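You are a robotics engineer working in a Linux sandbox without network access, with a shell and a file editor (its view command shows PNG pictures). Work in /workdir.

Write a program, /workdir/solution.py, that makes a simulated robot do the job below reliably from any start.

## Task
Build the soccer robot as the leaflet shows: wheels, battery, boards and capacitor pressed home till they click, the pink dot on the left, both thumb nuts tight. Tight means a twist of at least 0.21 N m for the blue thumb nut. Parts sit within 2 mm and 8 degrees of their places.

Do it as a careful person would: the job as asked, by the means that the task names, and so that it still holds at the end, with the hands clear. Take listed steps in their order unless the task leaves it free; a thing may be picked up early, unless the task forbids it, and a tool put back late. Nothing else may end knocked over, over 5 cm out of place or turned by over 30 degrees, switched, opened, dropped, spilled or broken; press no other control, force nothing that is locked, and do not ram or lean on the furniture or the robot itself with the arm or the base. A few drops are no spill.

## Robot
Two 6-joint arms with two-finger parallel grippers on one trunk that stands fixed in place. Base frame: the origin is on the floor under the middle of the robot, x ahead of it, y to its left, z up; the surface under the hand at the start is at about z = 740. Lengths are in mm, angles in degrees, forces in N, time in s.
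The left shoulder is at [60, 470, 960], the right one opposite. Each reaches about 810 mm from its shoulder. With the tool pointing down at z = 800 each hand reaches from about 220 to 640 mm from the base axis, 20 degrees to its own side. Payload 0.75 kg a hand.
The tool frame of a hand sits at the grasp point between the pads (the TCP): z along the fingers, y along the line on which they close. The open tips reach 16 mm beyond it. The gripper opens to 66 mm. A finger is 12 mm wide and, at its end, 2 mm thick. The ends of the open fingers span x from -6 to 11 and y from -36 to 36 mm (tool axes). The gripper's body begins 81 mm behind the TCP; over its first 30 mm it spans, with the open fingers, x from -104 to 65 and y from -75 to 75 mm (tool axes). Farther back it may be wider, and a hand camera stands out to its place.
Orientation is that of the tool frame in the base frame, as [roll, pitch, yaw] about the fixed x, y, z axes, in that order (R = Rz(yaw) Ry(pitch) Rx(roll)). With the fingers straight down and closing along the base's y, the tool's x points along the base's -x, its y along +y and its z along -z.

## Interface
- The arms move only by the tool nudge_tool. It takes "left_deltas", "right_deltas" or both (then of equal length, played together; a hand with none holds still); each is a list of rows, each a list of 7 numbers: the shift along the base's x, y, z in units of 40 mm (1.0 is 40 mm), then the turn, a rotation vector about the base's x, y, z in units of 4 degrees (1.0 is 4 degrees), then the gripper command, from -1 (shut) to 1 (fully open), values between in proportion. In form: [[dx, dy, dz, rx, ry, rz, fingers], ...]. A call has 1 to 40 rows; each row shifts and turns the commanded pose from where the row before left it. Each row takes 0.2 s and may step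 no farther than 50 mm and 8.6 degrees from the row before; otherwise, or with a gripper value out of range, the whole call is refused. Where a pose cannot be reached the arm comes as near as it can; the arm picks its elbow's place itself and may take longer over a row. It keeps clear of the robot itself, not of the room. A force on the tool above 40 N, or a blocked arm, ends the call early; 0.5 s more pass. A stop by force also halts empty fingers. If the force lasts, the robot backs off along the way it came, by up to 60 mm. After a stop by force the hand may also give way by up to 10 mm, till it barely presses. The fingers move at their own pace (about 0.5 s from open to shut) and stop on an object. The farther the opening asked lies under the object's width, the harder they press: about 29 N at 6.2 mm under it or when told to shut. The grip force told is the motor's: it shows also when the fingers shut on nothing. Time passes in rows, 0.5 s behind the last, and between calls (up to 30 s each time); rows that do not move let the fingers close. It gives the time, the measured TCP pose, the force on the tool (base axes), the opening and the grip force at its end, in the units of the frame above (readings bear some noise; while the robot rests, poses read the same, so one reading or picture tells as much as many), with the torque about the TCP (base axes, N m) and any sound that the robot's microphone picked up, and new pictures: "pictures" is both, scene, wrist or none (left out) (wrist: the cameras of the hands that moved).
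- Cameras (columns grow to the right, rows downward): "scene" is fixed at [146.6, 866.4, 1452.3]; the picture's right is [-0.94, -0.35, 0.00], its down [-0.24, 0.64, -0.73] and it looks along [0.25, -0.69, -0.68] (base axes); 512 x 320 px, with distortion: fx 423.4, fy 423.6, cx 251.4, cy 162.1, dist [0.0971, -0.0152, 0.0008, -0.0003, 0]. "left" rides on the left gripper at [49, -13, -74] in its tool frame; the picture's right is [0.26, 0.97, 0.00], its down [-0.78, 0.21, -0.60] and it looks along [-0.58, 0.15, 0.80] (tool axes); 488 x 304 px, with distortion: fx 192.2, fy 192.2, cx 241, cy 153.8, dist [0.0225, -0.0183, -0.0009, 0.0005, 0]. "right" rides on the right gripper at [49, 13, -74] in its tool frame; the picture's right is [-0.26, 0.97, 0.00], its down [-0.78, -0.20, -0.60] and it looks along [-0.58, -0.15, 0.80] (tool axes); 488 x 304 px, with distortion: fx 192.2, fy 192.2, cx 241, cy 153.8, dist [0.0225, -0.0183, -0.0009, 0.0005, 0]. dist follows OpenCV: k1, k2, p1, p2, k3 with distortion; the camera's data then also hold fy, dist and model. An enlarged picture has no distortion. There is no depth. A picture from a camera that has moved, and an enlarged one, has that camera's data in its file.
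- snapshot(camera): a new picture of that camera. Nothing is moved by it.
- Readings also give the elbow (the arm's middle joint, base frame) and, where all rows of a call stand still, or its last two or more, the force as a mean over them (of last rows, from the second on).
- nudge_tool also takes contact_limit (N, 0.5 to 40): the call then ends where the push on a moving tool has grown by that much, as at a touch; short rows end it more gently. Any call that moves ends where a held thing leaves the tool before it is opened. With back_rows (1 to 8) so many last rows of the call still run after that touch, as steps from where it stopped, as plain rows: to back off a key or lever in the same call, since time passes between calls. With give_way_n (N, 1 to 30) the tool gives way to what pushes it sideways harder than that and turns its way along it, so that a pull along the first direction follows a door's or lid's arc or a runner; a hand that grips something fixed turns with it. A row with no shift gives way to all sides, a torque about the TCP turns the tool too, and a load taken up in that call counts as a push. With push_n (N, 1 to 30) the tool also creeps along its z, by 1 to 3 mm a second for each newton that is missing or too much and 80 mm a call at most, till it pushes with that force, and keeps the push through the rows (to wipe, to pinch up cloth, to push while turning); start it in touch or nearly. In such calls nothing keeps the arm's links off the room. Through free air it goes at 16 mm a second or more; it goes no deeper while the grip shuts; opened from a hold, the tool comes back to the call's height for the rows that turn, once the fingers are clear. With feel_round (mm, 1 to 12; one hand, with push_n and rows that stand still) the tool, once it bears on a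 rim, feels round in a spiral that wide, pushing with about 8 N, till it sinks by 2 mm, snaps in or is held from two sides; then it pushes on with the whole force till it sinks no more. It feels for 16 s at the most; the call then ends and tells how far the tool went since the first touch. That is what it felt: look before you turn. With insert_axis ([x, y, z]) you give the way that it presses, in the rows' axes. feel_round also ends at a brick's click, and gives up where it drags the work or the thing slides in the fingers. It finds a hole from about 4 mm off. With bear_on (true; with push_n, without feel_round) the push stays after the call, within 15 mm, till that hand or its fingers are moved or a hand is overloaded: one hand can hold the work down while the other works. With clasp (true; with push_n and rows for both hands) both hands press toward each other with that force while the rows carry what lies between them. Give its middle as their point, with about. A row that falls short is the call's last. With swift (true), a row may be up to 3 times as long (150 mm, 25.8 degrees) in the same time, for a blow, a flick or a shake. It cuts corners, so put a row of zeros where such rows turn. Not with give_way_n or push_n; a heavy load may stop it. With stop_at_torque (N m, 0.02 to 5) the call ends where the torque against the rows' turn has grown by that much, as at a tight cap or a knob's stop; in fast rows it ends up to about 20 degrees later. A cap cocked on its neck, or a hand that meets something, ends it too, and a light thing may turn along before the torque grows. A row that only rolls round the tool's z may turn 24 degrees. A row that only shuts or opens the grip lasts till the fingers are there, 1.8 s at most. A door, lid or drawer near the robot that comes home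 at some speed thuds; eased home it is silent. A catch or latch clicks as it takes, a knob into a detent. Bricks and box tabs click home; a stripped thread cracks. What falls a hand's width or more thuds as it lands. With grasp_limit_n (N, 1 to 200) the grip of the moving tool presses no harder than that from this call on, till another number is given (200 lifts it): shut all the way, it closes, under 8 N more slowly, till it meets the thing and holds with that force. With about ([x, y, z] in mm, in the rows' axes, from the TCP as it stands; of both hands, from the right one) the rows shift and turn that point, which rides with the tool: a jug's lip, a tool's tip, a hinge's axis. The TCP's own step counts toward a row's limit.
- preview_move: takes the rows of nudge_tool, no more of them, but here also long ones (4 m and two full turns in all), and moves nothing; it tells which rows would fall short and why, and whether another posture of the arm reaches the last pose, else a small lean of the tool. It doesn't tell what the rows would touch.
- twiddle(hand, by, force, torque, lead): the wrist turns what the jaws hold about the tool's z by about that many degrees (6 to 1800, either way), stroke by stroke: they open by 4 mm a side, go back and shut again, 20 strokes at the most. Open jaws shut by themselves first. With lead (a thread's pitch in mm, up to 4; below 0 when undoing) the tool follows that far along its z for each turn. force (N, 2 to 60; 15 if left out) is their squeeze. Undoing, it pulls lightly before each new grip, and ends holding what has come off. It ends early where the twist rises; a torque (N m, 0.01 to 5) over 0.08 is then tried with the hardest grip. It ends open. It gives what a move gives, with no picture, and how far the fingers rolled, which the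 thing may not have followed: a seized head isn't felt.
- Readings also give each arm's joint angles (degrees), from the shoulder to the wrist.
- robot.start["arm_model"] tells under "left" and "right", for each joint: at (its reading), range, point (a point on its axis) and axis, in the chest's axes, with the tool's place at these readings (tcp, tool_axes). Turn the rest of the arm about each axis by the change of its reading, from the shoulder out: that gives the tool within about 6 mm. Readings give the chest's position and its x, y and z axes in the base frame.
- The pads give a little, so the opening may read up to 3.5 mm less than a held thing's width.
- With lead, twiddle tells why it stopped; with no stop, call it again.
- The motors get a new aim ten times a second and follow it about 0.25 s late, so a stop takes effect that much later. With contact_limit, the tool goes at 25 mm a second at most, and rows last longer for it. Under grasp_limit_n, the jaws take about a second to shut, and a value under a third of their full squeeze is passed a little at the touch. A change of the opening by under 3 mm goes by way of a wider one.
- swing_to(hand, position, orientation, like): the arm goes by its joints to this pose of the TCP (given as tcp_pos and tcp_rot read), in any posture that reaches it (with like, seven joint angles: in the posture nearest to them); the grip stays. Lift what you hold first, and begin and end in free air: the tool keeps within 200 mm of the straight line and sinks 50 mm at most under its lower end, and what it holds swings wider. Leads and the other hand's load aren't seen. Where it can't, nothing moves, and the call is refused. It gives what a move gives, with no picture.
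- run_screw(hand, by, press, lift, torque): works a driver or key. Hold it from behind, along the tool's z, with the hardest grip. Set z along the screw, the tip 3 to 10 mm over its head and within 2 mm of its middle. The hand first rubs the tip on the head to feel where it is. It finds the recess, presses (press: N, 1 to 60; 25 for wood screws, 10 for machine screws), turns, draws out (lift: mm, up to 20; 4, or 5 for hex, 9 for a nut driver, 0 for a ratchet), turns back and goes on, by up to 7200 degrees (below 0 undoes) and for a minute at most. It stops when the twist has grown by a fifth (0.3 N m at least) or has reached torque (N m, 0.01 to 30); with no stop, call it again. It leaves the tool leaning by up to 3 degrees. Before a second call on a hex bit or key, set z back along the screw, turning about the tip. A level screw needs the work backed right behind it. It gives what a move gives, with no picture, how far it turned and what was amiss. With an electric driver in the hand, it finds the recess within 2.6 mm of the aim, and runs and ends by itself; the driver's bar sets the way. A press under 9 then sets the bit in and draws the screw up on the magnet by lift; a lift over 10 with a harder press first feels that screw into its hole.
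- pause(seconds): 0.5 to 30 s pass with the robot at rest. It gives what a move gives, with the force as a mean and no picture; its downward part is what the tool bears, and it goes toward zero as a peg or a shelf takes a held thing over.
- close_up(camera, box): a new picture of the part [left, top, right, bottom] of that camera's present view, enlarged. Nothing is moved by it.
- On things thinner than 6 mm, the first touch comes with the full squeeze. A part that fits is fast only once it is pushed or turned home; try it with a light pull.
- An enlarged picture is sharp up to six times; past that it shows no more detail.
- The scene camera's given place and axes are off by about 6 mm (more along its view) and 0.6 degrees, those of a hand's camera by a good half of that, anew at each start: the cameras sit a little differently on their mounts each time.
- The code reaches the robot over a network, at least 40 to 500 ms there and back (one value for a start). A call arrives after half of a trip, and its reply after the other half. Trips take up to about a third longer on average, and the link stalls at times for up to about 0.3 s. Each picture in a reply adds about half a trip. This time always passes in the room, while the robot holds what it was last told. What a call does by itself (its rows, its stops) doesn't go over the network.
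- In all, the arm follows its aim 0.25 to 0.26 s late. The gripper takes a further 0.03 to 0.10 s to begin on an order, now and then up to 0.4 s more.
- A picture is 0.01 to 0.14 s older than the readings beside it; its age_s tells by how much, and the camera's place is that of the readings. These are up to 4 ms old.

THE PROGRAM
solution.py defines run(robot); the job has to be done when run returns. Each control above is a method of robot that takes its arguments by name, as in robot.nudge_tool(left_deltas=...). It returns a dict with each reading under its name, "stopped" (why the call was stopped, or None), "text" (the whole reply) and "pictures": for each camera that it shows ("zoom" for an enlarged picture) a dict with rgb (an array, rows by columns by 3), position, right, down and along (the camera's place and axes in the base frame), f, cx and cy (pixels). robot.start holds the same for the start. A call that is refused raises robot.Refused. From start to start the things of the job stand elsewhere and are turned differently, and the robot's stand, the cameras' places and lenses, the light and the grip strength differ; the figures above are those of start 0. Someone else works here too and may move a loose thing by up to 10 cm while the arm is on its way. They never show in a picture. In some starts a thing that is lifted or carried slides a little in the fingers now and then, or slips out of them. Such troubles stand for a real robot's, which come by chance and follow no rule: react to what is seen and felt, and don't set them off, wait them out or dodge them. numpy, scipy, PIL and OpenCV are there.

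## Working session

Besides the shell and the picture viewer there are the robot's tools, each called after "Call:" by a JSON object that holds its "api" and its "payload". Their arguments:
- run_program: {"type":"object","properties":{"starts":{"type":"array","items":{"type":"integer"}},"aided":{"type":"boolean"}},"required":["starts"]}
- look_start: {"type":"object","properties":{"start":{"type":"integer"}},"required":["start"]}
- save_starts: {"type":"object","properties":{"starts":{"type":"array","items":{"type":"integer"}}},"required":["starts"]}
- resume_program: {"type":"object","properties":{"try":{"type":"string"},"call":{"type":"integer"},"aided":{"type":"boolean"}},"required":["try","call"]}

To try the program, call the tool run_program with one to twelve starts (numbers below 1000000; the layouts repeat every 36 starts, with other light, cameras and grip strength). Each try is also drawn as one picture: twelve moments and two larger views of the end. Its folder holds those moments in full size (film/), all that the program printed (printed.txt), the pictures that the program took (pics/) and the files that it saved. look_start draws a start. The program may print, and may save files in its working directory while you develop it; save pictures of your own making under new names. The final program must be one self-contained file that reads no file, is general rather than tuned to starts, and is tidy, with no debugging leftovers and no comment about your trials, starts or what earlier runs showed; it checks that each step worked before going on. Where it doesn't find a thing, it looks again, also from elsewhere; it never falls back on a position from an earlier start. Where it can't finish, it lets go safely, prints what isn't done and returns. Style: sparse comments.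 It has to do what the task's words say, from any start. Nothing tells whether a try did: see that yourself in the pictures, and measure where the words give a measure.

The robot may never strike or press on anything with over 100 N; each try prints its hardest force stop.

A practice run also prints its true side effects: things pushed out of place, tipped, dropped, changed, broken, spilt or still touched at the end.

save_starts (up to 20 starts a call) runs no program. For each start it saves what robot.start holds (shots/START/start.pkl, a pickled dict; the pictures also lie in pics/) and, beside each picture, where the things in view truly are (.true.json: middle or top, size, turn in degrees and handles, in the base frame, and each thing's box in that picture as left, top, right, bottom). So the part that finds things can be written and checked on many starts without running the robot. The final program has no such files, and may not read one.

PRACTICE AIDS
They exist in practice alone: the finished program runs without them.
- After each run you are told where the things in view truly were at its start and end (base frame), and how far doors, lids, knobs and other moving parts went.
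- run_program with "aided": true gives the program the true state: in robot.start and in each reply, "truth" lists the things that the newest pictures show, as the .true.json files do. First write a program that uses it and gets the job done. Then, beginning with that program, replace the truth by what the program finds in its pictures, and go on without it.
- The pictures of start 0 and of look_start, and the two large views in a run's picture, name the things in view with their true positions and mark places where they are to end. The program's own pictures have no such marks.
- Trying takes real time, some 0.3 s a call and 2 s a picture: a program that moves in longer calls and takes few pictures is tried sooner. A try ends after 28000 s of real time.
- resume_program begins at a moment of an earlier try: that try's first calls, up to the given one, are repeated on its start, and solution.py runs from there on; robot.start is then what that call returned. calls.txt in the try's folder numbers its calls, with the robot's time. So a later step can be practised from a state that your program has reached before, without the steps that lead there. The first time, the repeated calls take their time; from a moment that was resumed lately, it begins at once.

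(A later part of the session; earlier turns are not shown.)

```bash
cd /workdir && ls && wc -l dev/*.py && cat mk go sm tl lg && cat dev/t7.py dev/trace.py dev/cfg.py
```

```text
__pycache__
dev
dev_bak1
go
lg
mk
pics
py
runs
shots
sm
solution.py
start0
tl
v
     5 dev/a2.py
    12 dev/a3.py
   268 dev/arm.py
    50 dev/arm0.py
    48 dev/b1.py
    59 dev/base.py
    27 dev/c1.py
    19 dev/c2.py
    22 dev/c3.py
    25 dev/c4.py
    20 dev/c5.py
     1 dev/cfg.py
    28 dev/d1.py
    22 dev/d2.py
     6 dev/ed.py
    30 dev/feas.py
    10 dev/feas2.py
   261 dev/find.py
   696 dev/job.py
    94 dev/kin.py
    14 dev/lay.py
    34 dev/m2.py
    36 dev/m_chassis.py
    47 dev/m_deck.py
    91 dev/m_parts.py
    23 dev/m_wheel.py
    17 dev/mont.py
   263 dev/parts.py
   463 dev/plan.py
    17 dev/rect.py
    11 dev/s1.py
     9 dev/s2.py
     6 dev/s3.py
    19 dev/s4.py
    38 dev/s5.py
    17 dev/s6.py
    26 dev/s7.py
     5 dev/s8.py
    17 dev/show.py
    13 dev/stub.py
    30 dev/sv.py
    35 dev/t1.py
    18 dev/t2.py
    27 dev/t3.py
    45 dev/t4.py
    42 dev/t5.py
    38 dev/t6.py
    16 dev/t7.py
    20 dev/t8.py
    14 dev/t9.py
    66 dev/tools.py
    75 dev/trace.py
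    10 dev/truth.py
   370 dev/vis.py
    21 dev/x.py
  3696 total
#!/bin/bash
cd /workdir/dev; cat kin.py vis.py parts.py arm.py plan.py $(ls find.py 2>/dev/null) job.py trace.py "$@" > ../solution.py; python3 -m py_compile ../solution.py
#!/bin/bash
# go LAST [RUN CALL]
cd /workdir; if [ -n "$2" ]; then R="'$(ls -d /workdir/runs/$2*)/s$(printf %04d $3).pkl'"; else R=None; fi
echo "RESUME, LAST = $R, '$1'" > dev/cfg.py; ./mk cfg.py t7.py
#!/bin/bash
# sm RUN: one-line story
cd /workdir; grep "WAY\|TROUBLE\|SAVED\|refound\|relocated\|studied\|HEMMED\|route" runs/$1/log.txt | awk '{ if ($2=="WAY") printf "%s:%s%s%s(%s) ", $1, substr($3,1,3), toupper(substr($4,1,1)), ($6=="True"?"":($6=="False"?"-park":"-hand")), $5; else if ($2=="SAVED") printf "[ok %s %s]\n", $3, $5; else { $1=$1; printf "\n   %s\n", substr($0,1,110) } }' | grep -v '^$' | head -${2:-45}
#!/bin/bash
# tl RUN t0 t1 [drop]
cd /workdir; awk -v a=$2 -v b=$3 '$1+0>=a && $1+0<=b' runs/$1/log.txt | grep -v "${4:-xxxx}" | tr -s ' ' | sed 's/\[ /[/g; s/-0\. /0 /g; s/0\. /0 /g; s/ moved//' | cut -c1-${W:-150}
#!/bin/bash
# lg RUN [pattern to drop]
cd /workdir; grep -v "${2:-sight\|find\|calib}" runs/$1*/log.txt | tr -s ' ' | sed 's/\[ /[/g; s/-0\. /0 /g; s/0\. /0 /g' | cut -c1-${W:-170}
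def nut_truth(job):
    r = job.robot.snapshot(camera='scene')
    return [(t['centre'], t['yaw']) for t in r.get('truth', []) if 'nut' in t['name'] and t['centre'][2] > 800]
def run(robot):
    try:
        if RESUME: job = restore(robot, RESUME)
        else:
            job = Job(Counting(robot)); views = job.survey(); save(job, 'survey'); keep(job, views); listing(job)
        if not any(t.fitted for t in job.world.things[1:]): job.make_room()
        steps = [n for n in STEPS[:STEPS.index(LAST) + 1] for _ in job.world.goals(n)]
        for name in steps:
            thing = job.fit_one(name); save(job, name)
            if name == 'nut': job.tighten(thing)
    except Exception:
        traceback.print_exc(file=LOG); print(traceback.format_exc()[-100:])
    LOG.flush()


import pickle, time, traceback
np.set_printoptions(precision=1, suppress=True, linewidth=200)
LOG = open('log.txt', 'w'); PICS = []; CLOCK = [0., 0]; ROWS = []
def fmt(a):
    if isinstance(a, (float, np.floating)): return '%.1f' % a
    return str(a)
def overlay(view, things, others, text):
    im = (255 * (view.rgb[..., ::-1] / 255.) ** 0.7).astype(np.uint8)
    for i, (shape, T) in enumerate(things):
        e = Edges(view, shape, T, list(others) + things[:i] + things[i + 1:], gap=4, most=1500)
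        if not len(e.P): continue
        _, uv, _, off, q = e.search(T, 2., 1.)
        for p, o, qq in zip(uv, off, q):
            x, y = p.round().astype(int); im[y, x] = (0, 255, 0) if qq > .25 and abs(o) < 1.3 else (0, 0, 255)
    cv2.putText(im, text, (3, 13), 0, 0.45, (0, 255, 255), 1)
    return im
def shape_name(shape):
    return next((k.name for k in KINDS.values() if k.shape is shape), None) or ('fingers', 2 * shape.hi[1] - 54)
TRUTH = []
WORDS = dict(motor='motor', solenoid='solenoid', deck='deck', bar='marker', spacer='spacer', wheel='wheel', battery='battery', red='red driver', blue='blue control', capacitor='capacitor', nut='nut')
def true_of(shape, T):
    p = apply(T, shape.mid); word = WORDS.get(shape_name(shape), '?')
    c = [t for t in TRUTH if word in t['name'] and 'centre' in t and np.linalg.norm(t['centre'] - p) < 40]
    return 'T%d,%d,%d' % tuple(min(c, key=lambda t: np.linalg.norm(t['centre'] - p))['centre']) + ' E%.0f,%.0f,%.0f' % tuple(p) if c else ''
def trace(tag, *a):
    if tag == 'reply':
        arm, r = a; CLOCK[0] = r['clock']
        ROWS.append((r['clock'], arm.side, getattr(arm, 'cmd', arm.q).copy(), arm.q.copy(), np.r_[r[arm.side + '_force'], r[arm.side + '_ft_torque']], arm.width))
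        extra = [l for l in r.get('text', '').splitlines() if not l.startswith(('left_', 'right_', 'clock', 'chest')) and 'joints allow' not in l and 'stops so far' not in l]
        if extra and r['clock'] > 0: print('%.0f   ~' % CLOCK[0], ' | '.join(extra)[:300], file=LOG)
    elif tag == 'seed': pass
    elif tag == 'note' or tag == 'route':
        if tag == 'note' or a[1] < 0: print('%.0f' % CLOCK[0], *[tag] * (tag == 'route'), *map(fmt, a), file=LOG)
    else:
        view, things, others, share, T, T0, cov = a; n = CLOCK[1] = CLOCK[1] + 1; mid = things[0][0].mid
        print('%.0f #%d' % (CLOCK[0], n), tag, '%.2f' % share, 'moved', apply(T, mid) - apply(T0, mid), rotvec(T[:3, :3] @ T0[:3, :3].T), 'sd', np.sqrt(np.diag(cov)).max().round(2), true_of(*things[0]), file=LOG)
        pickle.dump(dict(tag=tag, rgb=cv2.imencode('.jpg', view.rgb, [1, 97])[1], f=view.f, c=view.c, T=view.T, tool=getattr(view, 'tool', None), on_table=view.on_table, share=share, T0=T0,
                         things=[(shape_name(s), U) for s, U in things], others=[(shape_name(s), U) for s, U in others]), open('f%03d.pkl' % n, 'wb'))
    LOG.flush()
class Counting:
    def __init__(s, robot, n=0): s.robot, s.n = robot, n
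    def __getattr__(s, name):
        f = getattr(s.robot, name)
        if name in ('start', 'Refused'): return f
        def call(**k):
            s.n += 1; r = f(**k)
            if r.get('truth') and r.get('pictures'): TRUTH[:] = r['truth']
            return r
        return call
def save(job, name):
    w = job.world; ix = lambda t: t and w.things.index(t)
    trace('note', 'SAVED', name, 'call', job.robot.n)
    pickle.dump(dict(n=job.robot.n, arms={s: {k: v for k, v in vars(a).items() if k not in ('robot', 'reply', 'held', 'hold')} for s, a in job.arms.items()},
                     things=[(t.kind.name, {k: v for k, v in vars(t).items() if k not in ('kind', 'failed')}) for t in w.things],
                     world={k: v for k, v in vars(w).items() if k not in ('things', 'chassis', 'carried')}), open('s%04d.pkl' % job.robot.n, 'wb'))
def restore(robot, path):
    d = pickle.load(open(path, 'rb')); job = Job.__new__(Job); job.robot = Counting(robot, d['n']); w = job.world = World(); job.arms = {}
    for s in SIDES:
        a = job.arms[s] = Arm.__new__(Arm); a.adrift = False; a.way_out = None; vars(a).update(d['arms'][s]); a.robot, a.reply, a.held, a.hold = job.robot, robot.start, None, None
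    CLOCK[0] = robot.start['clock']
    for name, v in d['things']:
        t = Thing(KINDS[name], None); vars(t).update(v); w.things.append(t)
        if name == 'chassis': w.chassis = t
    vars(w).update(d['world']); w.last_seen = d['world'].get('last_seen', {})
    return job
import glob
def which(robot):
    for f in glob.glob('/workdir/shots/*/start.pkl'):
        if np.allclose(pickle.load(open(f, 'rb'))['pictures']['left']['f'], robot.start['pictures']['left']['f'], 0, 1e-6) and robot.start['left_tcp_pos'] == pickle.load(open(f, 'rb'))['left_tcp_pos']: return int(f.split('/')[-2])
def keep(job, views, name='views.pkl'):
    pickle.dump(dict(views=[dict(rgb=cv2.imencode('.jpg', v.rgb, [1, 97])[1], f=v.f, c=v.c, q=v.q, side=v.arm.side, width=v.width) for v in views], n=job.robot.n), open(name, 'wb'))
def listing(job):
    trace('note', 'THINGS', *['%s %d@%d,%d,%d' % (t.kind.name, 100 * t.surety, *t.centre) for t in job.world.things], 'clutter', len(job.world.clutter))
RESUME, LAST = None, 'nut'
```

```bash
cd /workdir && cat dev/kin.py dev/arm.py
```

```text
import itertools
from collections import namedtuple
from copy import copy
from functools import lru_cache

import numpy as np
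import cv2
from scipy.spatial import ConvexHull, cKDTree
from scipy.spatial.transform import Rotation as Rot

X, Y, Z = np.eye(3)
DOWN = np.diag([-1., 1., -1.])


class Trouble(Exception):
    """A step did not go as planned."""


def unit(v):
    v = np.asarray(v, float)
    return v / np.maximum(np.linalg.norm(v, axis=-1, keepdims=True), 1e-9)


def turn(vec):
    """Rotation matrix of a rotation vector in degrees."""
    return cv2.Rodrigues(np.radians(np.asarray(vec, float)))[0]


def rotvec(R):
    return Rot.from_matrix(R[..., :3, :3]).as_rotvec(degrees=True)


def pose(p=(0, 0, 0), R=None):
    T = np.eye(4)
    T[:3, 3] = p
    if R is not None:
        T[:3, :3] = R
    return T


def spin(axis, deg, p=(0, 0, 0)):
    return pose(p, turn(np.asarray(axis) * deg))


def inv(T):
    return np.linalg.inv(T)


def apply(T, P):
    return np.asarray(P, float) @ T[:3, :3].T + T[:3, 3]


SHOULDER = {'left': np.array([60, 470, 960.]), 'right': np.array([60, -470, 960.])}
SIGNS = {'left': np.array([-1, 1, 1, -1, 1, -1.]), 'right': np.ones(6)}
UPPER, FORE, HAND = np.array([60, 0, 300.]), 300., 199.8
AXES = np.array([Z, Y, Y, Z, Y, Z])
LINKS = np.array([0 * Z, UPPER, FORE * Z, 0 * Z, 0 * Z, HAND * Z])


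def chain(side, q):
    """Joint origins, joint axes and tool pose for the six joint angles."""
    R, p, points, axes = np.eye(3), SHOULDER[side], [], []
    for a, axis, link in zip(q, AXES, LINKS):
        points.append(p)
        axes.append(R @ axis)
        R = R @ turn(axis * a)
        p = p + R @ link
    return np.array(points), np.array(axes), pose(p, R)


def fk(side, q):
    return chain(side, q)[2]


def jacobian(side, q):
    """Tool shift (mm) and turn (degrees) for one degree of each joint."""
    points, axes, T = chain(side, q)
    return np.vstack([np.radians(np.cross(axes, T[:3, 3] - points)).T, axes.T])


def ik(side, T):
    """Joint angles for one tool pose or a stack of them; NaN where out of reach."""
    w = T[..., :3, 3] - HAND * T[..., :3, 2] - SHOULDER[side]
    upper, crook = np.linalg.norm(UPPER), np.arctan2(UPPER[0], UPPER[2])
    head = np.arctan2(w[..., 1], w[..., 0])
    c = ((w ** 2).sum(-1) - upper ** 2 - FORE ** 2) / (2 * upper * FORE)
    bend = np.arccos(np.where(np.abs(c) <= 1, c, np.nan))
    lift = np.arctan2(np.hypot(w[..., 0], w[..., 1]), w[..., 2]) - np.arctan2(FORE * np.sin(bend), upper + FORE * c)
    ch, sh, cp, sp = np.cos(head), np.sin(head), np.cos(lift + bend), np.sin(lift + bend)
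    fore = np.stack([np.stack([ch * cp, sh * cp, -sp], -1), np.stack([-sh, ch, 0 * ch], -1),
                     np.stack([ch * sp, sh * sp, cp], -1)], -2)
    M = fore @ T[..., :3, :3]
    return np.degrees(np.stack([head, lift - crook, bend + crook, np.arctan2(M[..., 1, 2], M[..., 0, 2]),
                                np.arccos(np.clip(M[..., 2, 2], -1, 1)), np.arctan2(M[..., 2, 1], -M[..., 2, 0])], -1))


# ---------------------------------------------------------------- one arm

# Spread of the small shifts (mm) and turns (degrees) by which each joint and the camera may differ from the readings.
ERRORS = np.array([[.5, .5, .5, .1, .1, .7], [.5, .5, .5, .1, .7, .1], [.7, .7, .7, .1, .7, .1], [.7, .7, .7, .15, .15, 3],
                   [.7, 1.5, .7, .25, 3, .15], [.7, .7, .5, .25, .25, 3], [.3, .3, .3, .35, .35, .35]])
STIFFNESS = np.array([3.6, 4.2, 5., 1.5, 1.8, 1.2])
# What the command has to lead the joints by, as first guess and spread: each joint's sag, each joint's friction,
# the growth of both with the shoulder's load, and the offset (mm) of the commanded point.
LEADS = np.array([[0, -1.6, -.5, 0, -.08, 0, .12, 1.25, .3, .08, .12, .1, -1.5, .7, 0, 0, 0],
                  [.08, .3, .15, .1, .1, .1, .05, .25, .1, .05, .06, .05, .4, .3, .8, .8, .8]])


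class Arm:
    """Moves one arm to true poses, allowing for its errors and for the friction in its joints."""

    def __init__(self, robot, side):
        self.robot, self.side = robot, side
        self.errors = np.zeros((7, 6))
        self.leads, self.doubt = LEADS[0].copy(), np.diag(LEADS[1] ** 2)
        self.grip, self.held, self.hold, self.way_out, self.heard = 1., None, None, None, ''
        self.take(robot.start)
        self.cmd, self.adrift = self.q, True
        pic = robot.start['pictures'][side]
        self.lens = pic['f'], pic['cx'], pic['cy']
        given = View(pic).read
        self.nominal = pose((48.55, -13 if side == 'left' else 13, -74.25), self.read[:3, :3].T @ given[:3, :3])
        self.shift = (self.read @ self.nominal - given)[:3, 3]
        self.mount = self.nominal

    def take(self, reply):
        side = self.side
        self.reply = reply
        self.read = pose(reply[side + '_tcp_pos'], Rot.from_euler('xyz', reply[side + '_tcp_rot'], degrees=True).as_matrix())
        joints = np.delete(reply[side + '_joint angles'], 2) * SIGNS[side]
        q = ik(side, self.read)
        self.q = q if np.abs(q - joints).max() < 1.5 else joints
        self.width = float(reply[side + '_grip_width'])
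        self.force = np.array(reply[side + '_force'], float)
        self.heard += ' '.join(line for line in reply.get('text', '').splitlines() if line.startswith('heard'))
        trace('reply', self, reply)

    def frames(self, q):
        """The frame before each joint and, last, the true pose of the tool."""
        out = [pose(SHOULDER[self.side])]
        for a, axis, link, e in zip(q, AXES, LINKS, self.errors):
            out.append(out[-1] @ pose(e[:3], turn(e[3:])) @ spin(axis, a) @ pose(link))
        return out

    def true(self, q):
        return self.frames(q)[-1]

    @property
    def T(self):
        return self.true(self.q)

    @property
    def camera(self):
        """The camera's pose in the tool frame."""
        return pose(self.errors[6, :3], turn(self.errors[6, 3:])) @ self.mount

    @property
    def offsets(self):
        return (self.errors[:6, 3:] * AXES).sum(1)

    def aim(self, G):
        """The joint readings at which the tool truly is at G."""
        q = ik(self.side, G) - self.offsets
        if np.isnan(q).any():
            return q
        for _ in range(3):
            T, J = self.true(q), jacobian(self.side, q + self.offsets)
            miss = np.r_[G[:3, 3] - T[:3, 3], rotvec(G[:3, :3] @ T[:3, :3].T)]
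            q = q + np.linalg.solve(J.T @ J + 0.003 * np.eye(6), J.T @ miss)
        return q

    def terms(self, q, way):
        points, _, T = chain(self.side, q)
        out = np.linalg.norm((np.vstack([points[2:4], T[:3, 3]]) - points[0])[:, :2], axis=1)
        load = np.eye(6)[1] * (out @ (0.3, 0.4, 0.3) / 400 - 1.2)
        return np.c_[np.eye(6), np.eye(6) * way, load, load * way, np.linalg.pinv(jacobian(self.side, q), 1e-3)[:, :3]]

    def band(self, q):
        """How far the command has to lead each joint to move it down (first row) or up."""
        return np.sort([self.terms(q, way) @ self.leads for way in (-1, 1)], axis=0)

    def learn(self, start, moved):
        """Refine the leads by the joints that were driven to the end of the last move."""
        sure = (np.sign(moved) * (self.q - start) > (.15, .25, .6, .4, .5, .4)) & (np.abs(moved) > 0.07)
        self.doubt += np.diag((LEADS[1] / 25) ** 2)
        for row, lead, noise in zip(self.terms(self.q, np.sign(moved))[sure], (self.cmd - self.q)[sure], np.array([.07, .2, .25, .2, .22, .2])[sure]):
            miss = lead - row @ self.leads
            gain = self.doubt @ row / (row @ self.doubt @ row + noise ** 2 * (1 + row[-3:] @ row[-3:]) + miss ** 2 / 3)
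            self.leads += gain * miss
            self.doubt -= np.outer(gain, row @ self.doubt)

    def anchor(self):
        """Make the commanded pose known: rows only ever shift it."""
        self.leads[-3:] = self.doubt[-3:] = self.doubt[:, -3:] = 0
        self.doubt[-3:, -3:] = np.diag(LEADS[1, -3:] ** 2)
        q = self.q + self.band(self.q).mean(0)
        T = fk(self.side, q)
        self.take(self.robot.swing_to(hand=self.side, position=T[:3, 3].tolist(), like=np.insert(q * SIGNS[self.side], 2, 0).tolist(),
                                      orientation=Rot.from_matrix(T[:3, :3]).as_euler('xyz', degrees=True).tolist()))
        self.cmd, self.adrift = q, False

    def send(self, commands, **options):
        """Run rows through these joint commands."""
        rows, last = [], fk(self.side, self.cmd)
        for c in commands:
            T = fk(self.side, c)
            step = np.r_[(T[:3, 3] - last[:3, 3]) / 40, rotvec(T[:3, :3] @ last[:3, :3].T) / 4]
            n = max(1, int(np.ceil(max(np.linalg.norm(step[:3]) / 1.2, np.linalg.norm(step[3:]) / 2.1))))
            rows += [[*map(float, step / n), float(self.grip)]] * n
            last = T
        for k in range(0, len(rows), 40):
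            self.take(self.robot.nudge_tool(**{self.side + '_deltas': rows[k:k + 40]}, **options))
            if 'out of reach' in self.reply['text']:
                self.reply['stopped'] = 'out of reach'
            if self.reply['stopped'] or options.get('push_n'):
                self.cmd, self.adrift = self.q, True
                return self.reply
        self.cmd = np.array(commands[-1])
        return self.reply

    def follow(self, path, free=True, **options):
        """Lead the joints through these readings. In free air, learn from where they end."""
        commands, start, q, lead = [], self.q, self.q, self.cmd - self.q
        for goal in path:
            low, high = self.band(goal)
            fresh = np.clip(lead + 15 * (goal - q), low, high)
            if np.abs(fresh - lead).max() > 0.7 and len(path) > 1:
                commands.append(q + fresh)
            commands.append(goal + fresh)
            moved, q, lead = goal - q, goal, fresh
        self.send(commands + commands[-1:], **options)
        if free and not self.adrift:
            self.learn(start if len(path) < 4 else np.array(path[-4]), moved)
        return self.reply

    def line(self, G, pace=15., **options):
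        """Move the tool straight to G, by about pace mm a row."""
        T = self.T
        shift, twist = G[:3, 3] - T[:3, 3], rotvec(G[:3, :3] @ T[:3, :3].T)
        n = max(1, int(np.ceil(max(np.linalg.norm(shift), 4 * np.linalg.norm(twist)) / pace)))
        path = [self.aim(pose(T[:3, 3] + s * shift, turn(s * twist) @ T[:3, :3])) for s in np.arange(1, n + 1) / n]
        if np.isnan(path).any():
            raise Trouble('a straight move leaves the reach of the arm')
        return self.follow(path, **options)

    def creep(self, G, point, way, pace=5., **options):
        """A short step along the way to G. The other joints stand in where the shoulder would have to turn round."""
        q = self.aim(G)
        if np.isnan(q).any():
            raise Trouble('a short step leaves the reach of the arm')
        least = self.q[1] + 0.06 * np.sign(self.cmd[1] - self.q[1] - self.band(self.q)[:, 1].mean())
        if (q[1] - least) * (least - self.q[1]) < 0:
            J = jacobian(self.side, q + self.offsets)
            J[:3] += np.radians(np.cross(J[3:].T, G[:3, :3] @ point)).T
            J = np.vstack([J[:3] - 0.75 * np.outer(way, way) @ J[:3], 0.6 * J[3:]])
            lost, rest = J[:, 1] * (q[1] - least), np.delete(J, 1, 1)
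            extra = np.linalg.lstsq(rest, lost, rcond=None)[0]
            if np.linalg.norm(lost - rest @ extra) < 1:
                q += np.insert(extra, 1, least - q[1])
        return self.follow(np.linspace(self.q, q, int(np.linalg.norm(self.miss(G)[:3]) / pace) + 2)[1:], **options)

    def miss(self, G, point=(0, 0, 0)):
        """Shift of a point of the tool, and turn, from here to G."""
        T = self.T
        return np.r_[apply(G, point) - apply(T, point), rotvec(G[:3, :3] @ T[:3, :3].T)]

    def settle(self, G, within=0.6, point=(0, 0, 0), tries=4, **options):
        for _ in range(tries):
            miss = self.miss(G, point)
            if np.linalg.norm(miss[:3]) < within and np.linalg.norm(miss[3:]) < 0.7:
                break
            self.line(G, **options)

    def push(self, G, force, point=(0, 0, 0), rows=2):
        """Aim at G and bear on with this force, acting at a point of the tool."""
        q = self.aim(G)
        joints, axes, T = chain(self.side, q)
        torque = np.cross(axes, apply(T, point) - joints) @ force / 1000
        low, high = self.band(q)
        goal = q + (low + high) / 2 + (high - low) / 2 * np.clip(2 * torque, -1, 1) + torque / STIFFNESS
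        return self.send([*np.linspace(self.cmd, goal, rows + 1)[1:], goal])

    def seek(self, direction, force, width=3):
        """Feel round for an opening while bearing on in this direction."""
        return self.send([self.cmd] * 2, push_n=force, feel_round=width, insert_axis=[float(d) for d in direction])

    def relax(self):
        return self.send([self.q + self.band(self.q).mean(0)] * 2)

    def fingers(self, width, **options):
        self.grip = float(np.clip(width / 33 - 1, -1, 1))
        return self.send([self.cmd], **options)

    def view(self, pic):
        view = View(pic)
        view.arm, view.width = self, self.width
        view.q = ik(self.side, pose(self.shift) @ view.read @ inv(self.nominal))
        if not np.abs(view.q - self.q).max() < 3:
            view.q = self.q
        return self.place(view)

    def place(self, view):
        view.tool = self.true(view.q)
        view.T = view.tool @ self.camera
        return view

    def zoom(self, box):
        return self.view(self.robot.close_up(camera=self.side, box=[float(b) for b in box])['pictures']['zoom'])

    def panorama(self):
        """The camera's whole view, put together from four enlarged pictures."""
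        tiles = [[self.zoom((x, y, x + 244, y + 152)) for x in (0, 244)] for y in (0, 152)]
        view = tiles[0][0]

        def scaled(tile, corner):
            k = view.f / tile.f
            return cv2.warpAffine(tile.rgb, np.c_[k * np.eye(2), view.c - corner * view.size - k * tile.c], tuple(view.size.tolist()),
                                  flags=cv2.INTER_CUBIC, borderMode=cv2.BORDER_REPLICATE)
        view.rgb = joined(*(joined(*(scaled(t, (i, j)) for i, t in enumerate(row)), 1) for j, row in enumerate(tiles)), 0).clip(0, 255).astype(np.uint8)
        view.size = np.array(view.rgb.shape[1::-1])
        return view

    def look(self, points):
        """An enlarged picture that takes in these points, as far as the camera sees them."""
        f, *c = self.lens
        p = apply(inv(self.T @ self.camera), points)
        uv = np.clip(p[:, :2] / np.maximum(p[:, 2:], 20) * f + c, 0, (487, 303))
        half = np.array([1.6, 1]) * np.clip((np.ptp(uv, axis=0) / (3.2, 2)).max() + 2, 26, 151)
        mid = np.clip((uv.min(0) + uv.max(0)) / 2, half, (487, 303) - half)
        return self.zoom(np.r_[mid - half, mid + half])


def skew(v):
    return np.cross(np.eye(3), v)


def calibrate(arms, sights, chassis, guess):
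    """Fit the arms' errors and the chassis's pose to all sights of the chassis; gives that pose."""
    mid = KINDS['chassis'].shape.mid
    prior = 1 / np.r_[np.tile(ERRORS.ravel(), len(arms)), 60, 60, .7, .03, .03, 30] ** 2
    for _ in range(3):
        centre = apply(chassis, mid)
        x = np.r_[np.ravel([a.errors for a in arms]), centre - apply(guess, mid), rotvec(chassis[:3, :3] @ guess[:3, :3].T)]
        H, g = np.diag(prior), -prior * x
        for arm, q, seen, cov in sights:
            frames = arm.frames(q)
            camera = frames[-1] @ arm.camera
            T = camera @ seen
            miss = np.r_[apply(T, mid) - centre, rotvec(T[:3, :3] @ chassis[:3, :3].T)]
            moves = [np.block([[F[:3, :3], np.radians(skew(F[:3, 3] - centre)) @ F[:3, :3]], [np.zeros((3, 3)), F[:3, :3]]])
                     for F in frames]
            J = np.zeros((6, len(x)))
            k = 42 * arms.index(arm)
            J[:, k:k + 42], J[:, -6:] = np.hstack(moves), -np.eye(6)
            W = np.linalg.inv(3 * cov + moves[-1] @ np.diag(np.repeat([.2, .08], 3) ** 2) @ moves[-1].T)
            W = W / (1 + miss @ W @ miss / 40 * (_ > 0))
            H, g = H + J.T @ W @ J, g - J.T @ W @ miss
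        step = np.linalg.solve(H, g)
        for k, arm in enumerate(arms):
            arm.errors += step[42 * k:42 * k + 42].reshape(7, 6)
        chassis = nudged(chassis, step[-6:], centre)
    return chassis
```

```bash
cd /workdir && sed -n 1,360p dev/job.py
```

```text
# ---------------------------------------------------------------- the work

# Places (x, y, z), yaw and tilt of the left hand from which its camera takes in the table; the last four are spares.
OVERVIEWS = ((330, 530, 1070, -90, 0), (330, 460, 1070, -120, -20), (555, 390, 1070, -120, -20), (555, 530, 1070, -90, -10),
             (465, 180, 1020, 30, -20), (330, 180, 1070, -30, -10), (375, 250, 1070, -90, -20),
             (510, 250, 1070, 60, 12), (240, 180, 1070, 0, 12), (300, 330, 1000, -30, 0), (450, 400, 1000, 0, 0))
CLICKS = ('wheel', 'battery', 'capacitor', 'blue', 'red')
LANDMARKS = ('motor', 'deck', 'solenoid', 'battery', 'bar')
# Pressing on these before they are home would tip the chassis; they are let sink into their cradles.
CRADLED = ('solenoid', 'motor')


class Lost(Trouble):
    """The part is not in the hand, or not where it was."""


class Missing(Trouble):
    """Trying again cannot help."""


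class Shifted(Trouble):
    """The chassis is not where it was."""


def overview_pose(side, spot):
    x, y, z, yaw, tilt = spot
    k = 1 if side == 'left' else -1
    return pose((x, k * y, z), turn(Z * k * yaw) @ turn(-Y * tilt) @ DOWN)


def box_round(thing, T=None, margin=0.):
    shape = thing.kind.shape
    corners = np.array(np.meshgrid(*np.c_[shape.lo - margin, shape.hi + margin])).reshape(3, -1).T
    return apply(thing.T if T is None else T, corners)


def in_place(thing, T, doubt):
    off = misfit(thing.kind, thing.T, T)
    return np.linalg.norm(off[:3] * (1, 1, 0.3 if thing.kind.name == 'nut' else 1)) < 1.3 + 0.7 * doubt and np.linalg.norm(off[3:]) < 4 + 2 * doubt


class Job:
    def __init__(self, robot):
        self.robot, self.world = robot, World()
        self.arms = {side: Arm(robot, side) for side in SIDES}

    # ---- moving

    def route(self, arm, goal):
        """Joint readings that lead to the goal clear of everything, lifted as far as that takes."""
        world, side, other = self.world, arm.side, self.arms[OTHER[arm.side]]
        points = thin(np.vstack(world.around(SHOULDER[side], 1100, arm.held)), 7)
        tall = thin(points[points[:, 2] > TABLE + 60], 20)
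        bodies = [(gripper(side, opened(max(arm.width, 33 * arm.grip + 33), 1)), EYE)]
        if arm.held:
            bodies.append((arm.held.kind.bounds, inv(arm.hold.grip)))

        def room(q):
            T = fk(side, q + arm.offsets)
            near = points[np.abs(points - T[:3, 3]).max(1) < 270]
            gaps = [min(clearance(shape, T @ H, near), apply(T @ H, shape.tips)[:, 2].min() - TABLE) for shape, H in bodies]
            return min(*gaps, limb_gap(side, q, tall), arms_gap(side, q + arm.offsets, other.side, other.q + other.offsets) / 3)

        ends = np.array([arm.q, goal])
        apart = np.abs(np.diff(ends, axis=0)[0]) @ (8, 8, 5, 3, 3, 1.2)
        s = (1 - np.cos(np.linspace(0, np.pi, int(apart / 45) + 4)))[:, None] / 2
        floor = np.minimum(10, np.minimum(room(arm.q) - 1 + s * apart / 12, room(goal) - 1 + (1 - s) * apart / 12))[:, 0]
        best = -np.inf, None
        for lift, draw in ((0, 0), (30, 0), (70, 0), (120, 30), (180, 80), (120, 150), (250, 150)):
            path = ends[0] + s * (ends[1] - ends[0])
            if lift:
                u = np.linspace(0, 1, len(s))
                for k in range(1, len(s) - 1):
                    path[k, :3] = raised(side, path[k], *np.multiply((lift, draw), min(1, 3.5 * u[k], 3.5 - 3.5 * u[k])))
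            gap = min(room(q) - f for q, f in zip(path[1:-1], floor[1:-1]))
            best = max(best, (gap, path), key=lambda b: b[0])
            if gap >= 0:
                break
        trace('route', side, best[0], lift, len(s))
        if best[0] < -6:
            raise Trouble('no free way for the %s arm' % side)
        return best[1][1:]

    def travel(self, arm, G):
        q = arm.aim(G)
        if np.isnan(q).any():
            raise Trouble('a pose is out of reach')
        if arm.adrift:
            arm.anchor()
        arm.follow(self.route(arm, q))
        self.check(arm)

    def check(self, arm):
        stopped, thing = arm.reply['stopped'], arm.held
        if thing and (arm.width < max(arm.hold.width - 9, 0.4 * arm.hold.width - 1.5) or 'left the tool' in str(stopped) and arm.width < arm.hold.width - 1):
            self.drop(arm)
        if stopped:
            raise Trouble('the %s arm was stopped: %s' % (arm.side, stopped))

    def drop(self, arm):
        thing, arm.held = arm.held, None
        self.world.lose(thing, arm.T[:3, 3])
        raise Lost('the %s slipped out' % thing.kind.name)

    def rest(self, arm):
        k = 1 if arm.side == 'left' else -1
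        if k * arm.T[1, 3] < 420 or arm.T[2, 3] < 930:
            self.travel(arm, pose((380, 470 * k, 980), DOWN))

    # ---- seeing

    def scenery(self, view, *without):
        things = [(t.kind.shape, t.T) for t in self.world.things if t not in without and t is not self.world.carried]
        for arm in self.arms.values():
            things.append((fingers_shape(round(arm.width, 1)), view.tool if arm is view.arm else arm.T))
            if arm.held and arm.held not in without:
                things.append((arm.held.kind.shape, arm.T @ inv(arm.hold.grip)))
        eye, ahead = view.T[:3, 3], view.rays(view.size / 2)
        cone = np.arctan(np.linalg.norm(view.size) / 2 / view.f)
        return [(shape, T) for shape, T in things for to in [apply(T, shape.mid) - eye]
                if np.arccos(unit(to) @ ahead) < cone + np.arcsin(min(1, shape.radius / np.linalg.norm(to)))]

    def find(self, view, thing, slack, hunt, T=None, fix=EYE):
        """Like locate, for a part that is looked for at T, with the rest of the scene moved by fix."""
        T = thing.T if T is None else T
        others = [(shape, U if U is view.tool else fix @ U) for shape, U in self.scenery(view, thing)]
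        found, share, cov = locate(view, thing.kind.shape, T, others, slack, hunt, spins=(0, 7.5, -7.5) if thing.kind.name == 'wheel' else (0,))
        trace('find', view, [(thing.kind.shape, found)], others, share, found, T, cov)
        return found, share, cov

    def sight(self, view, fix=EYE, *without):
        """The correction that lays the assembly as it is known on the assembly in this picture; None if none does."""
        chassis = self.world.chassis
        riders = [t for t in self.world.things if t.fitted and t.kind.name in LANDMARKS and t not in without]
        others = [(shape, U if U is view.tool else fix @ U) for shape, U in self.scenery(view, chassis, *riders)]
        T, share, cov = locate(view, chassis.kind.shape, fix @ chassis.T, others, (2, 2, 2, .6, .6, .8), 9,
                               [(t.kind.shape, inv(chassis.T) @ t.T) for t in riders])
        trace('sight', view, [(t.kind.shape, T @ inv(chassis.T) @ t.T) for t in (chassis, *riders)], others, share, T, chassis.T, cov)
        return T @ inv(chassis.T) if share > 0.5 else None

    def feel(self, arm, view, fix=EYE, loose=1.):
        """Measure how the part sits in the hand."""
        best = None, 0.4
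        for swung, scale in [(0, loose), *((a, max(loose, 1)) for a in (0, 10, -10, 22, -22, 38, -38)[loose >= 1:])]:
            T = nudged(view.tool @ inv(arm.hold.grip), np.r_[0, 0, 0, swung * view.tool[:3, 1]], apply(view.tool, (PAD, 0, TIP - 4)))
            found, share, _ = self.find(view, arm.held, spread(np.multiply((1.5, .4, 1.5, 1, 2.5, 1), scale), view.tool), 8, T, fix)
            if share > best[1] + 0.07:
                best = found, share
            if best[1] > 0.6:
                break
        if best[0] is not None:
            arm.hold = arm.hold._replace(grip=inv(best[0]) @ view.tool)
        elif arm.width < 1:
            self.drop(arm)

    def viewpoints(self, point, tilts, distance):
        """Arm, tool pose and direction of view for the easy poses from which a free hand sees this point."""
        points = thin(np.vstack(self.world.around(point, 500)), 8)
        for arm in (a for a in self.arms.values() if not a.held):
            for yaw, tilt, roll in np.array(np.meshgrid(range(-120, 121, 20), tilts, (0, 60, -60))).reshape(3, -1).T:
                G = self.view_pose(arm, point, yaw, tilt, roll, distance)
                q, eye = ik(arm.side, G), (G @ arm.camera)[:3, 3]
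                if strain(q) < 4 and G[2, 3] > TABLE + 60 and clearance(gripper(arm.side, 66), G, points) > 11 and limb_gap(arm.side, q, points) > 15:
                    way, along = unit(point - eye), (point - points) @ unit(point - eye)
                    blocked = ((np.linalg.norm(np.cross(points - point, way), axis=1) < 14) & (along > 35)).sum()
                    yield strain(q) / 3 + abs(roll) / 90 + min(blocked, 12) / 3, arm, G, way

    def glances(self, point, radius, tilts, distance, count):
        """Close pictures of a place from directions as different as can be had."""
        options, ways = list(self.viewpoints(point, tilts, distance)), []
        while options and len(ways) < count:
            _, arm, G, way = min(options, key=lambda o: o[0] + 6 * max([o[3] @ w for w in ways], default=0))
            options = [o for o in options if o[3] @ way < 0.94]
            try:
                self.rest(self.arms[OTHER[arm.side]])
                arm.grip = 1.
                self.travel(arm, G)
            except Lost:
                raise
            except Trouble:
                continue
            ways.append(way)
            arm.send([arm.cmd])
            yield arm.look(point + radius * np.vstack([np.eye(3), -np.eye(3)]))

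    def study(self, thing):
        """Take a closer look at a part whose pose is in doubt."""
        world, name = self.world, thing.kind.name
        views = list(self.glances(thing.centre, thing.kind.shape.radius + 14, (30, 45, 60), 230, 4 if name == 'capacitor' else 3))
        others = [t for t in world.things if t is not thing]
        T, share, _ = confirm(views, others, thing.kind, thing.T, (4, 4, 3, 3, 3, 5))
        found = detect(views, others, name, 1, thing.centre[2] > TABLE + 42) + [Thing(thing.kind, *settled(thing.kind, T), share)]
        found = max((t for t in found if np.linalg.norm(t.centre - thing.centre) < 30), key=lambda t: t.surety)
        trace('note', 'studied', name, len(views), '%.2f %.2f' % (share, found.surety), misfit(found.kind, thing.T, found.T))
        if found.surety > 0.5:
            thing.T, thing.slack = found.T, found.slack
        elif len(views) > 1:
            world.lose(thing, thing.centre)
            raise Lost('the %s is not where it was' % name)
        if name == 'capacitor':
            thing.T, thing.slack = keyed(views, others, thing.T), (*thing.slack[:5], 1 if thing.T[2, 2] > 0.9 else 4)
        thing.studied = True

    def search(self, name):
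        """Look for missing parts of a kind, first round where one was last known."""
        world, views = self.world, []
        near = np.r_[world.last_seen.get(name, world.chassis.centre)[:2], TABLE]

        def remoteness(option):
            p = apply(inv(overview_pose(*option) @ self.arms[option[0]].camera), near)
            return np.linalg.norm(p) + 500 * np.linalg.norm(np.maximum(np.abs(p[:2] / max(p[2], 1) - (0, -0.5)) - (0.9, 0.15), 0))
        for side, spot in sorted(((side, spot) for side in SIDES for spot in OVERVIEWS), key=remoteness):
            views.append(self.overview(side, spot))
            found = detect(views[-8:], world.things, name, world.missing(name), True) if len(views) > 1 else []
            found = [t for t in found if t.surety > 0.7 - 0.025 * len(views)]
            if found:
                trace('note', 'refound', name, len(views), *[(t.centre, round(t.surety, 2), t.T[2, :3]) for t in found])
                world.things += found
                return

    def relocate(self):
        """Find the chassis anew, with all that is on it."""
        world, chassis = self.world, self.world.chassis
        built = [t for t in world.things if t.fitted]
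        for arm in self.arms.values():
            self.rest(arm)
        for view in self.glances(chassis.centre, 125, (20, 35), 290, 3):
            riders = [(t.kind.shape, inv(chassis.T) @ t.T) for t in built if t.kind.name in LANDMARKS]
            T, share, _ = locate(view, chassis.kind.shape, chassis.T, self.scenery(view, *built), (8, 8, 4, 3, 3, 4), 35, riders, (0, 8, -8, 16, -16))
            trace('note', 'relocated', share, misfit(chassis.kind, chassis.T, T))
            if share > 0.6:
                move = T @ inv(chassis.T)
                for t in built:
                    t.T = move @ t.T
                return

    # ---- taking

    def take(self, thing, hold):
        arm, kind = self.arms[hold.side], thing.kind
        self.rest(self.arms[OTHER[hold.side]])
        G = hold.part @ hold.grip
        arm.grip = 1.
        thing.failed.append(hold)
        self.travel(arm, back(G, STANDOFF))
        for distance, slack in ((22, thing.slack), (0, np.multiply(thing.slack, (.4, .4, .6, .7, .7, .4)))):
            T, share, _ = self.find(arm.look(box_round(thing, margin=3 * slack[0])), thing, slack, 3 * slack[0])
            if share < 0.45:
                self.world.lose(thing, thing.centre)
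                raise Lost('the %s is not where it was' % kind.name)
            G, thing.T = nudged(G, misfit(kind, thing.T, T), thing.centre), T
            arm.grip = opened(hold.width) / 33 - 1
            arm.line(back(G, distance), pace=10)
            self.check(arm)
        arm.settle(G, 1.8, tries=2)
        arm.fingers(0)
        trace('note', 'gripped', kind.name, arm.width, hold.width, arm.miss(G))
        if abs(arm.width - hold.width + 1.5) > 4.5:
            thing.studied, thing.surety = False, 0
            raise Trouble('the %s is not in the grip' % kind.name)
        arm.held = self.world.carried = thing
        arm.hold = hold._replace(grip=inv(thing.T) @ G @ pose(apply(inv(G), arm.T[:3, 3]) * (1, 0, 1)))
        (way, stroke), thing.exit = thing.exit, (Z, 37)
        thing.failed.pop()
        arm.line(pose(way * (stroke + 8)) @ arm.T, pace=10, free=False)
        self.check(arm)
        self.feel(arm, arm.look(box_round(thing, arm.T @ inv(arm.hold.grip), 6)))

    def hand_over(self, giver, taker_hold):
        thing, taker = giver.held, self.arms[taker_hold.side]
        cost, T = meeting(self.world, thing.kind, giver.hold, taker_hold, True)
        thing.failed.append(taker_hold)
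        if T is None:
            raise Trouble('the hands cannot meet')
        self.travel(giver, T @ giver.hold.grip)
        taker.grip = 1.
        self.travel(taker, back(T @ taker_hold.grip, STANDOFF))
        view = giver.look(box_round(thing, T, 10))
        view.on_table = False
        self.feel(giver, view)
        T = giver.T @ inv(giver.hold.grip)
        for distance, slack in ((22, (3, 3, 3, 1.2, 1.2, 1.2)), (0, (1.2, 1.2, 1.2, 1, 1, 1))):
            view = taker.look(box_round(thing, T, 20))
            view.on_table = False
            hand = fingers_shape(round(giver.width, 1))
            others = [(s, U) for s, U in self.scenery(view, thing) if s is not hand or U is view.tool]
            found, share, cov = locate(view, thing.kind.shape, T, others, slack, 12, [(hand, giver.hold.grip)], good=0.6)
            trace('meet', view, [(thing.kind.shape, found), (hand, found @ giver.hold.grip)], others, share, found, T, cov)
            if share > 0.4:
                T = found
            taker.grip = opened(taker_hold.width) / 33 - 1
            taker.line(back(T @ taker_hold.grip, distance), pace=10)
            self.check(taker)
        taker.settle(T @ taker_hold.grip, 1.5, tries=2)
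        taker.fingers(0)
        trace('note', 'taken', taker.width, taker_hold.width, taker.miss(T @ taker_hold.grip))
        if abs(taker.width - taker_hold.width + 1.5) > 4.5:
            raise Trouble('the %s did not change hands' % thing.kind.name)
        giver.fingers(opened(giver.hold.width, 9))
        taker.held, taker.hold, giver.held = thing, thing.failed.pop(), None
        giver.line(back(giver.T, STANDOFF), pace=10)
        self.rest(giver)
        view = taker.look(box_round(thing, taker.T @ inv(taker_hold.grip), 6))
        view.on_table = False
        self.feel(taker, view, loose=1.5)

    # ---- putting

    def watch(self, arm, point):
        """Bring the free hand's camera to where it sees this point from the side."""
        other = self.arms[OTHER[arm.side]]
        options = []
        for yaw, tilt, distance in np.array(np.meshgrid((0, 20, -20, 40, -40), (35, 45, 55, 65), (240, 290, 340))).reshape(3, -1).T:
            G = self.view_pose(arm, point, yaw, tilt, 0, distance)
            q = ik(arm.side, G)
            if np.isfinite(strain(q)):
                gap = arms_gap(arm.side, q, other.side, other.q + other.offsets)
                gap = min(gap + 20, 5 * clearance(gripper(arm.side, 66), G, np.vstack(self.world.around(G[:3, 3], 300))))
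                options.append((strain(q) + distance / 50 + abs(tilt - 45) / 10 + max(55 - gap, 0) / 3, G))
        self.travel(arm, min(options, key=lambda o: o[0])[1])

    def aim_at(self, arm, seat, way, fix, watcher):
        """Look at the part and its seat. Gives the tool's pose at the seat, the part's leading point and the new fix."""
        thing, mid = arm.held, arm.held.kind.shape.mid
        T = arm.T @ inv(arm.hold.grip)
        view = watcher.look(np.vstack([box_round(thing, T, 5), box_round(thing, seat, 35)]))
        fix = self.sight(view, fix)
        if fix is None:
            raise Shifted('the chassis is not where it was')
        if watcher is arm:
            self.feel(arm, view, fix, 0.35)
            seen, seat = arm.T @ inv(arm.hold.grip), fix @ seat
        else:
            seen, share, _ = self.find(view, thing, (3, 3, 3, 1, 1, 1), 10, fix @ T, fix)
            seen = inv(fix) @ seen if share > 0.4 else T
        G = nudged(arm.T, misfit(thing.kind, seen, seat), apply(seen, mid))
        return G, apply(inv(arm.hold.grip), mid) - thing.kind.lead * way @ arm.T[:3, :3], fix

    def approach(self, arm, seat, goal, fix, watcher):
        """Bring the part just before its seat, in one direction, so that the joints' friction does not turn round."""
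        way, aside = goal.way, np.zeros(3)
        for attempt in range(3):
            for height in (11, 5, 1.5):
                if height > 2:
                    G, lead, fix = self.aim_at(arm, seat, way, fix, watcher)
                arm.creep(pose(way * (goal.stroke + height) + aside) @ G, lead, way)
                self.check(arm)
                off = arm.miss(G, lead)[:3]
                left, off = -off @ way, off - way * (off @ way)
                aside = np.clip(aside + 0.35 * off * (height < 10), -1.5, 1.5)
                trace('note', 'near', left - goal.stroke, off, arm.miss(G, lead)[3:], arm.force)
                if left < goal.stroke + 2.5 and height < 10:
                    break
            if np.linalg.norm(off) < 1.4 + 0.4 * attempt:
                break
            arm.line(pose(way * (goal.stroke + 18)) @ G, pace=8)
        return G, lead, aside, fix
```

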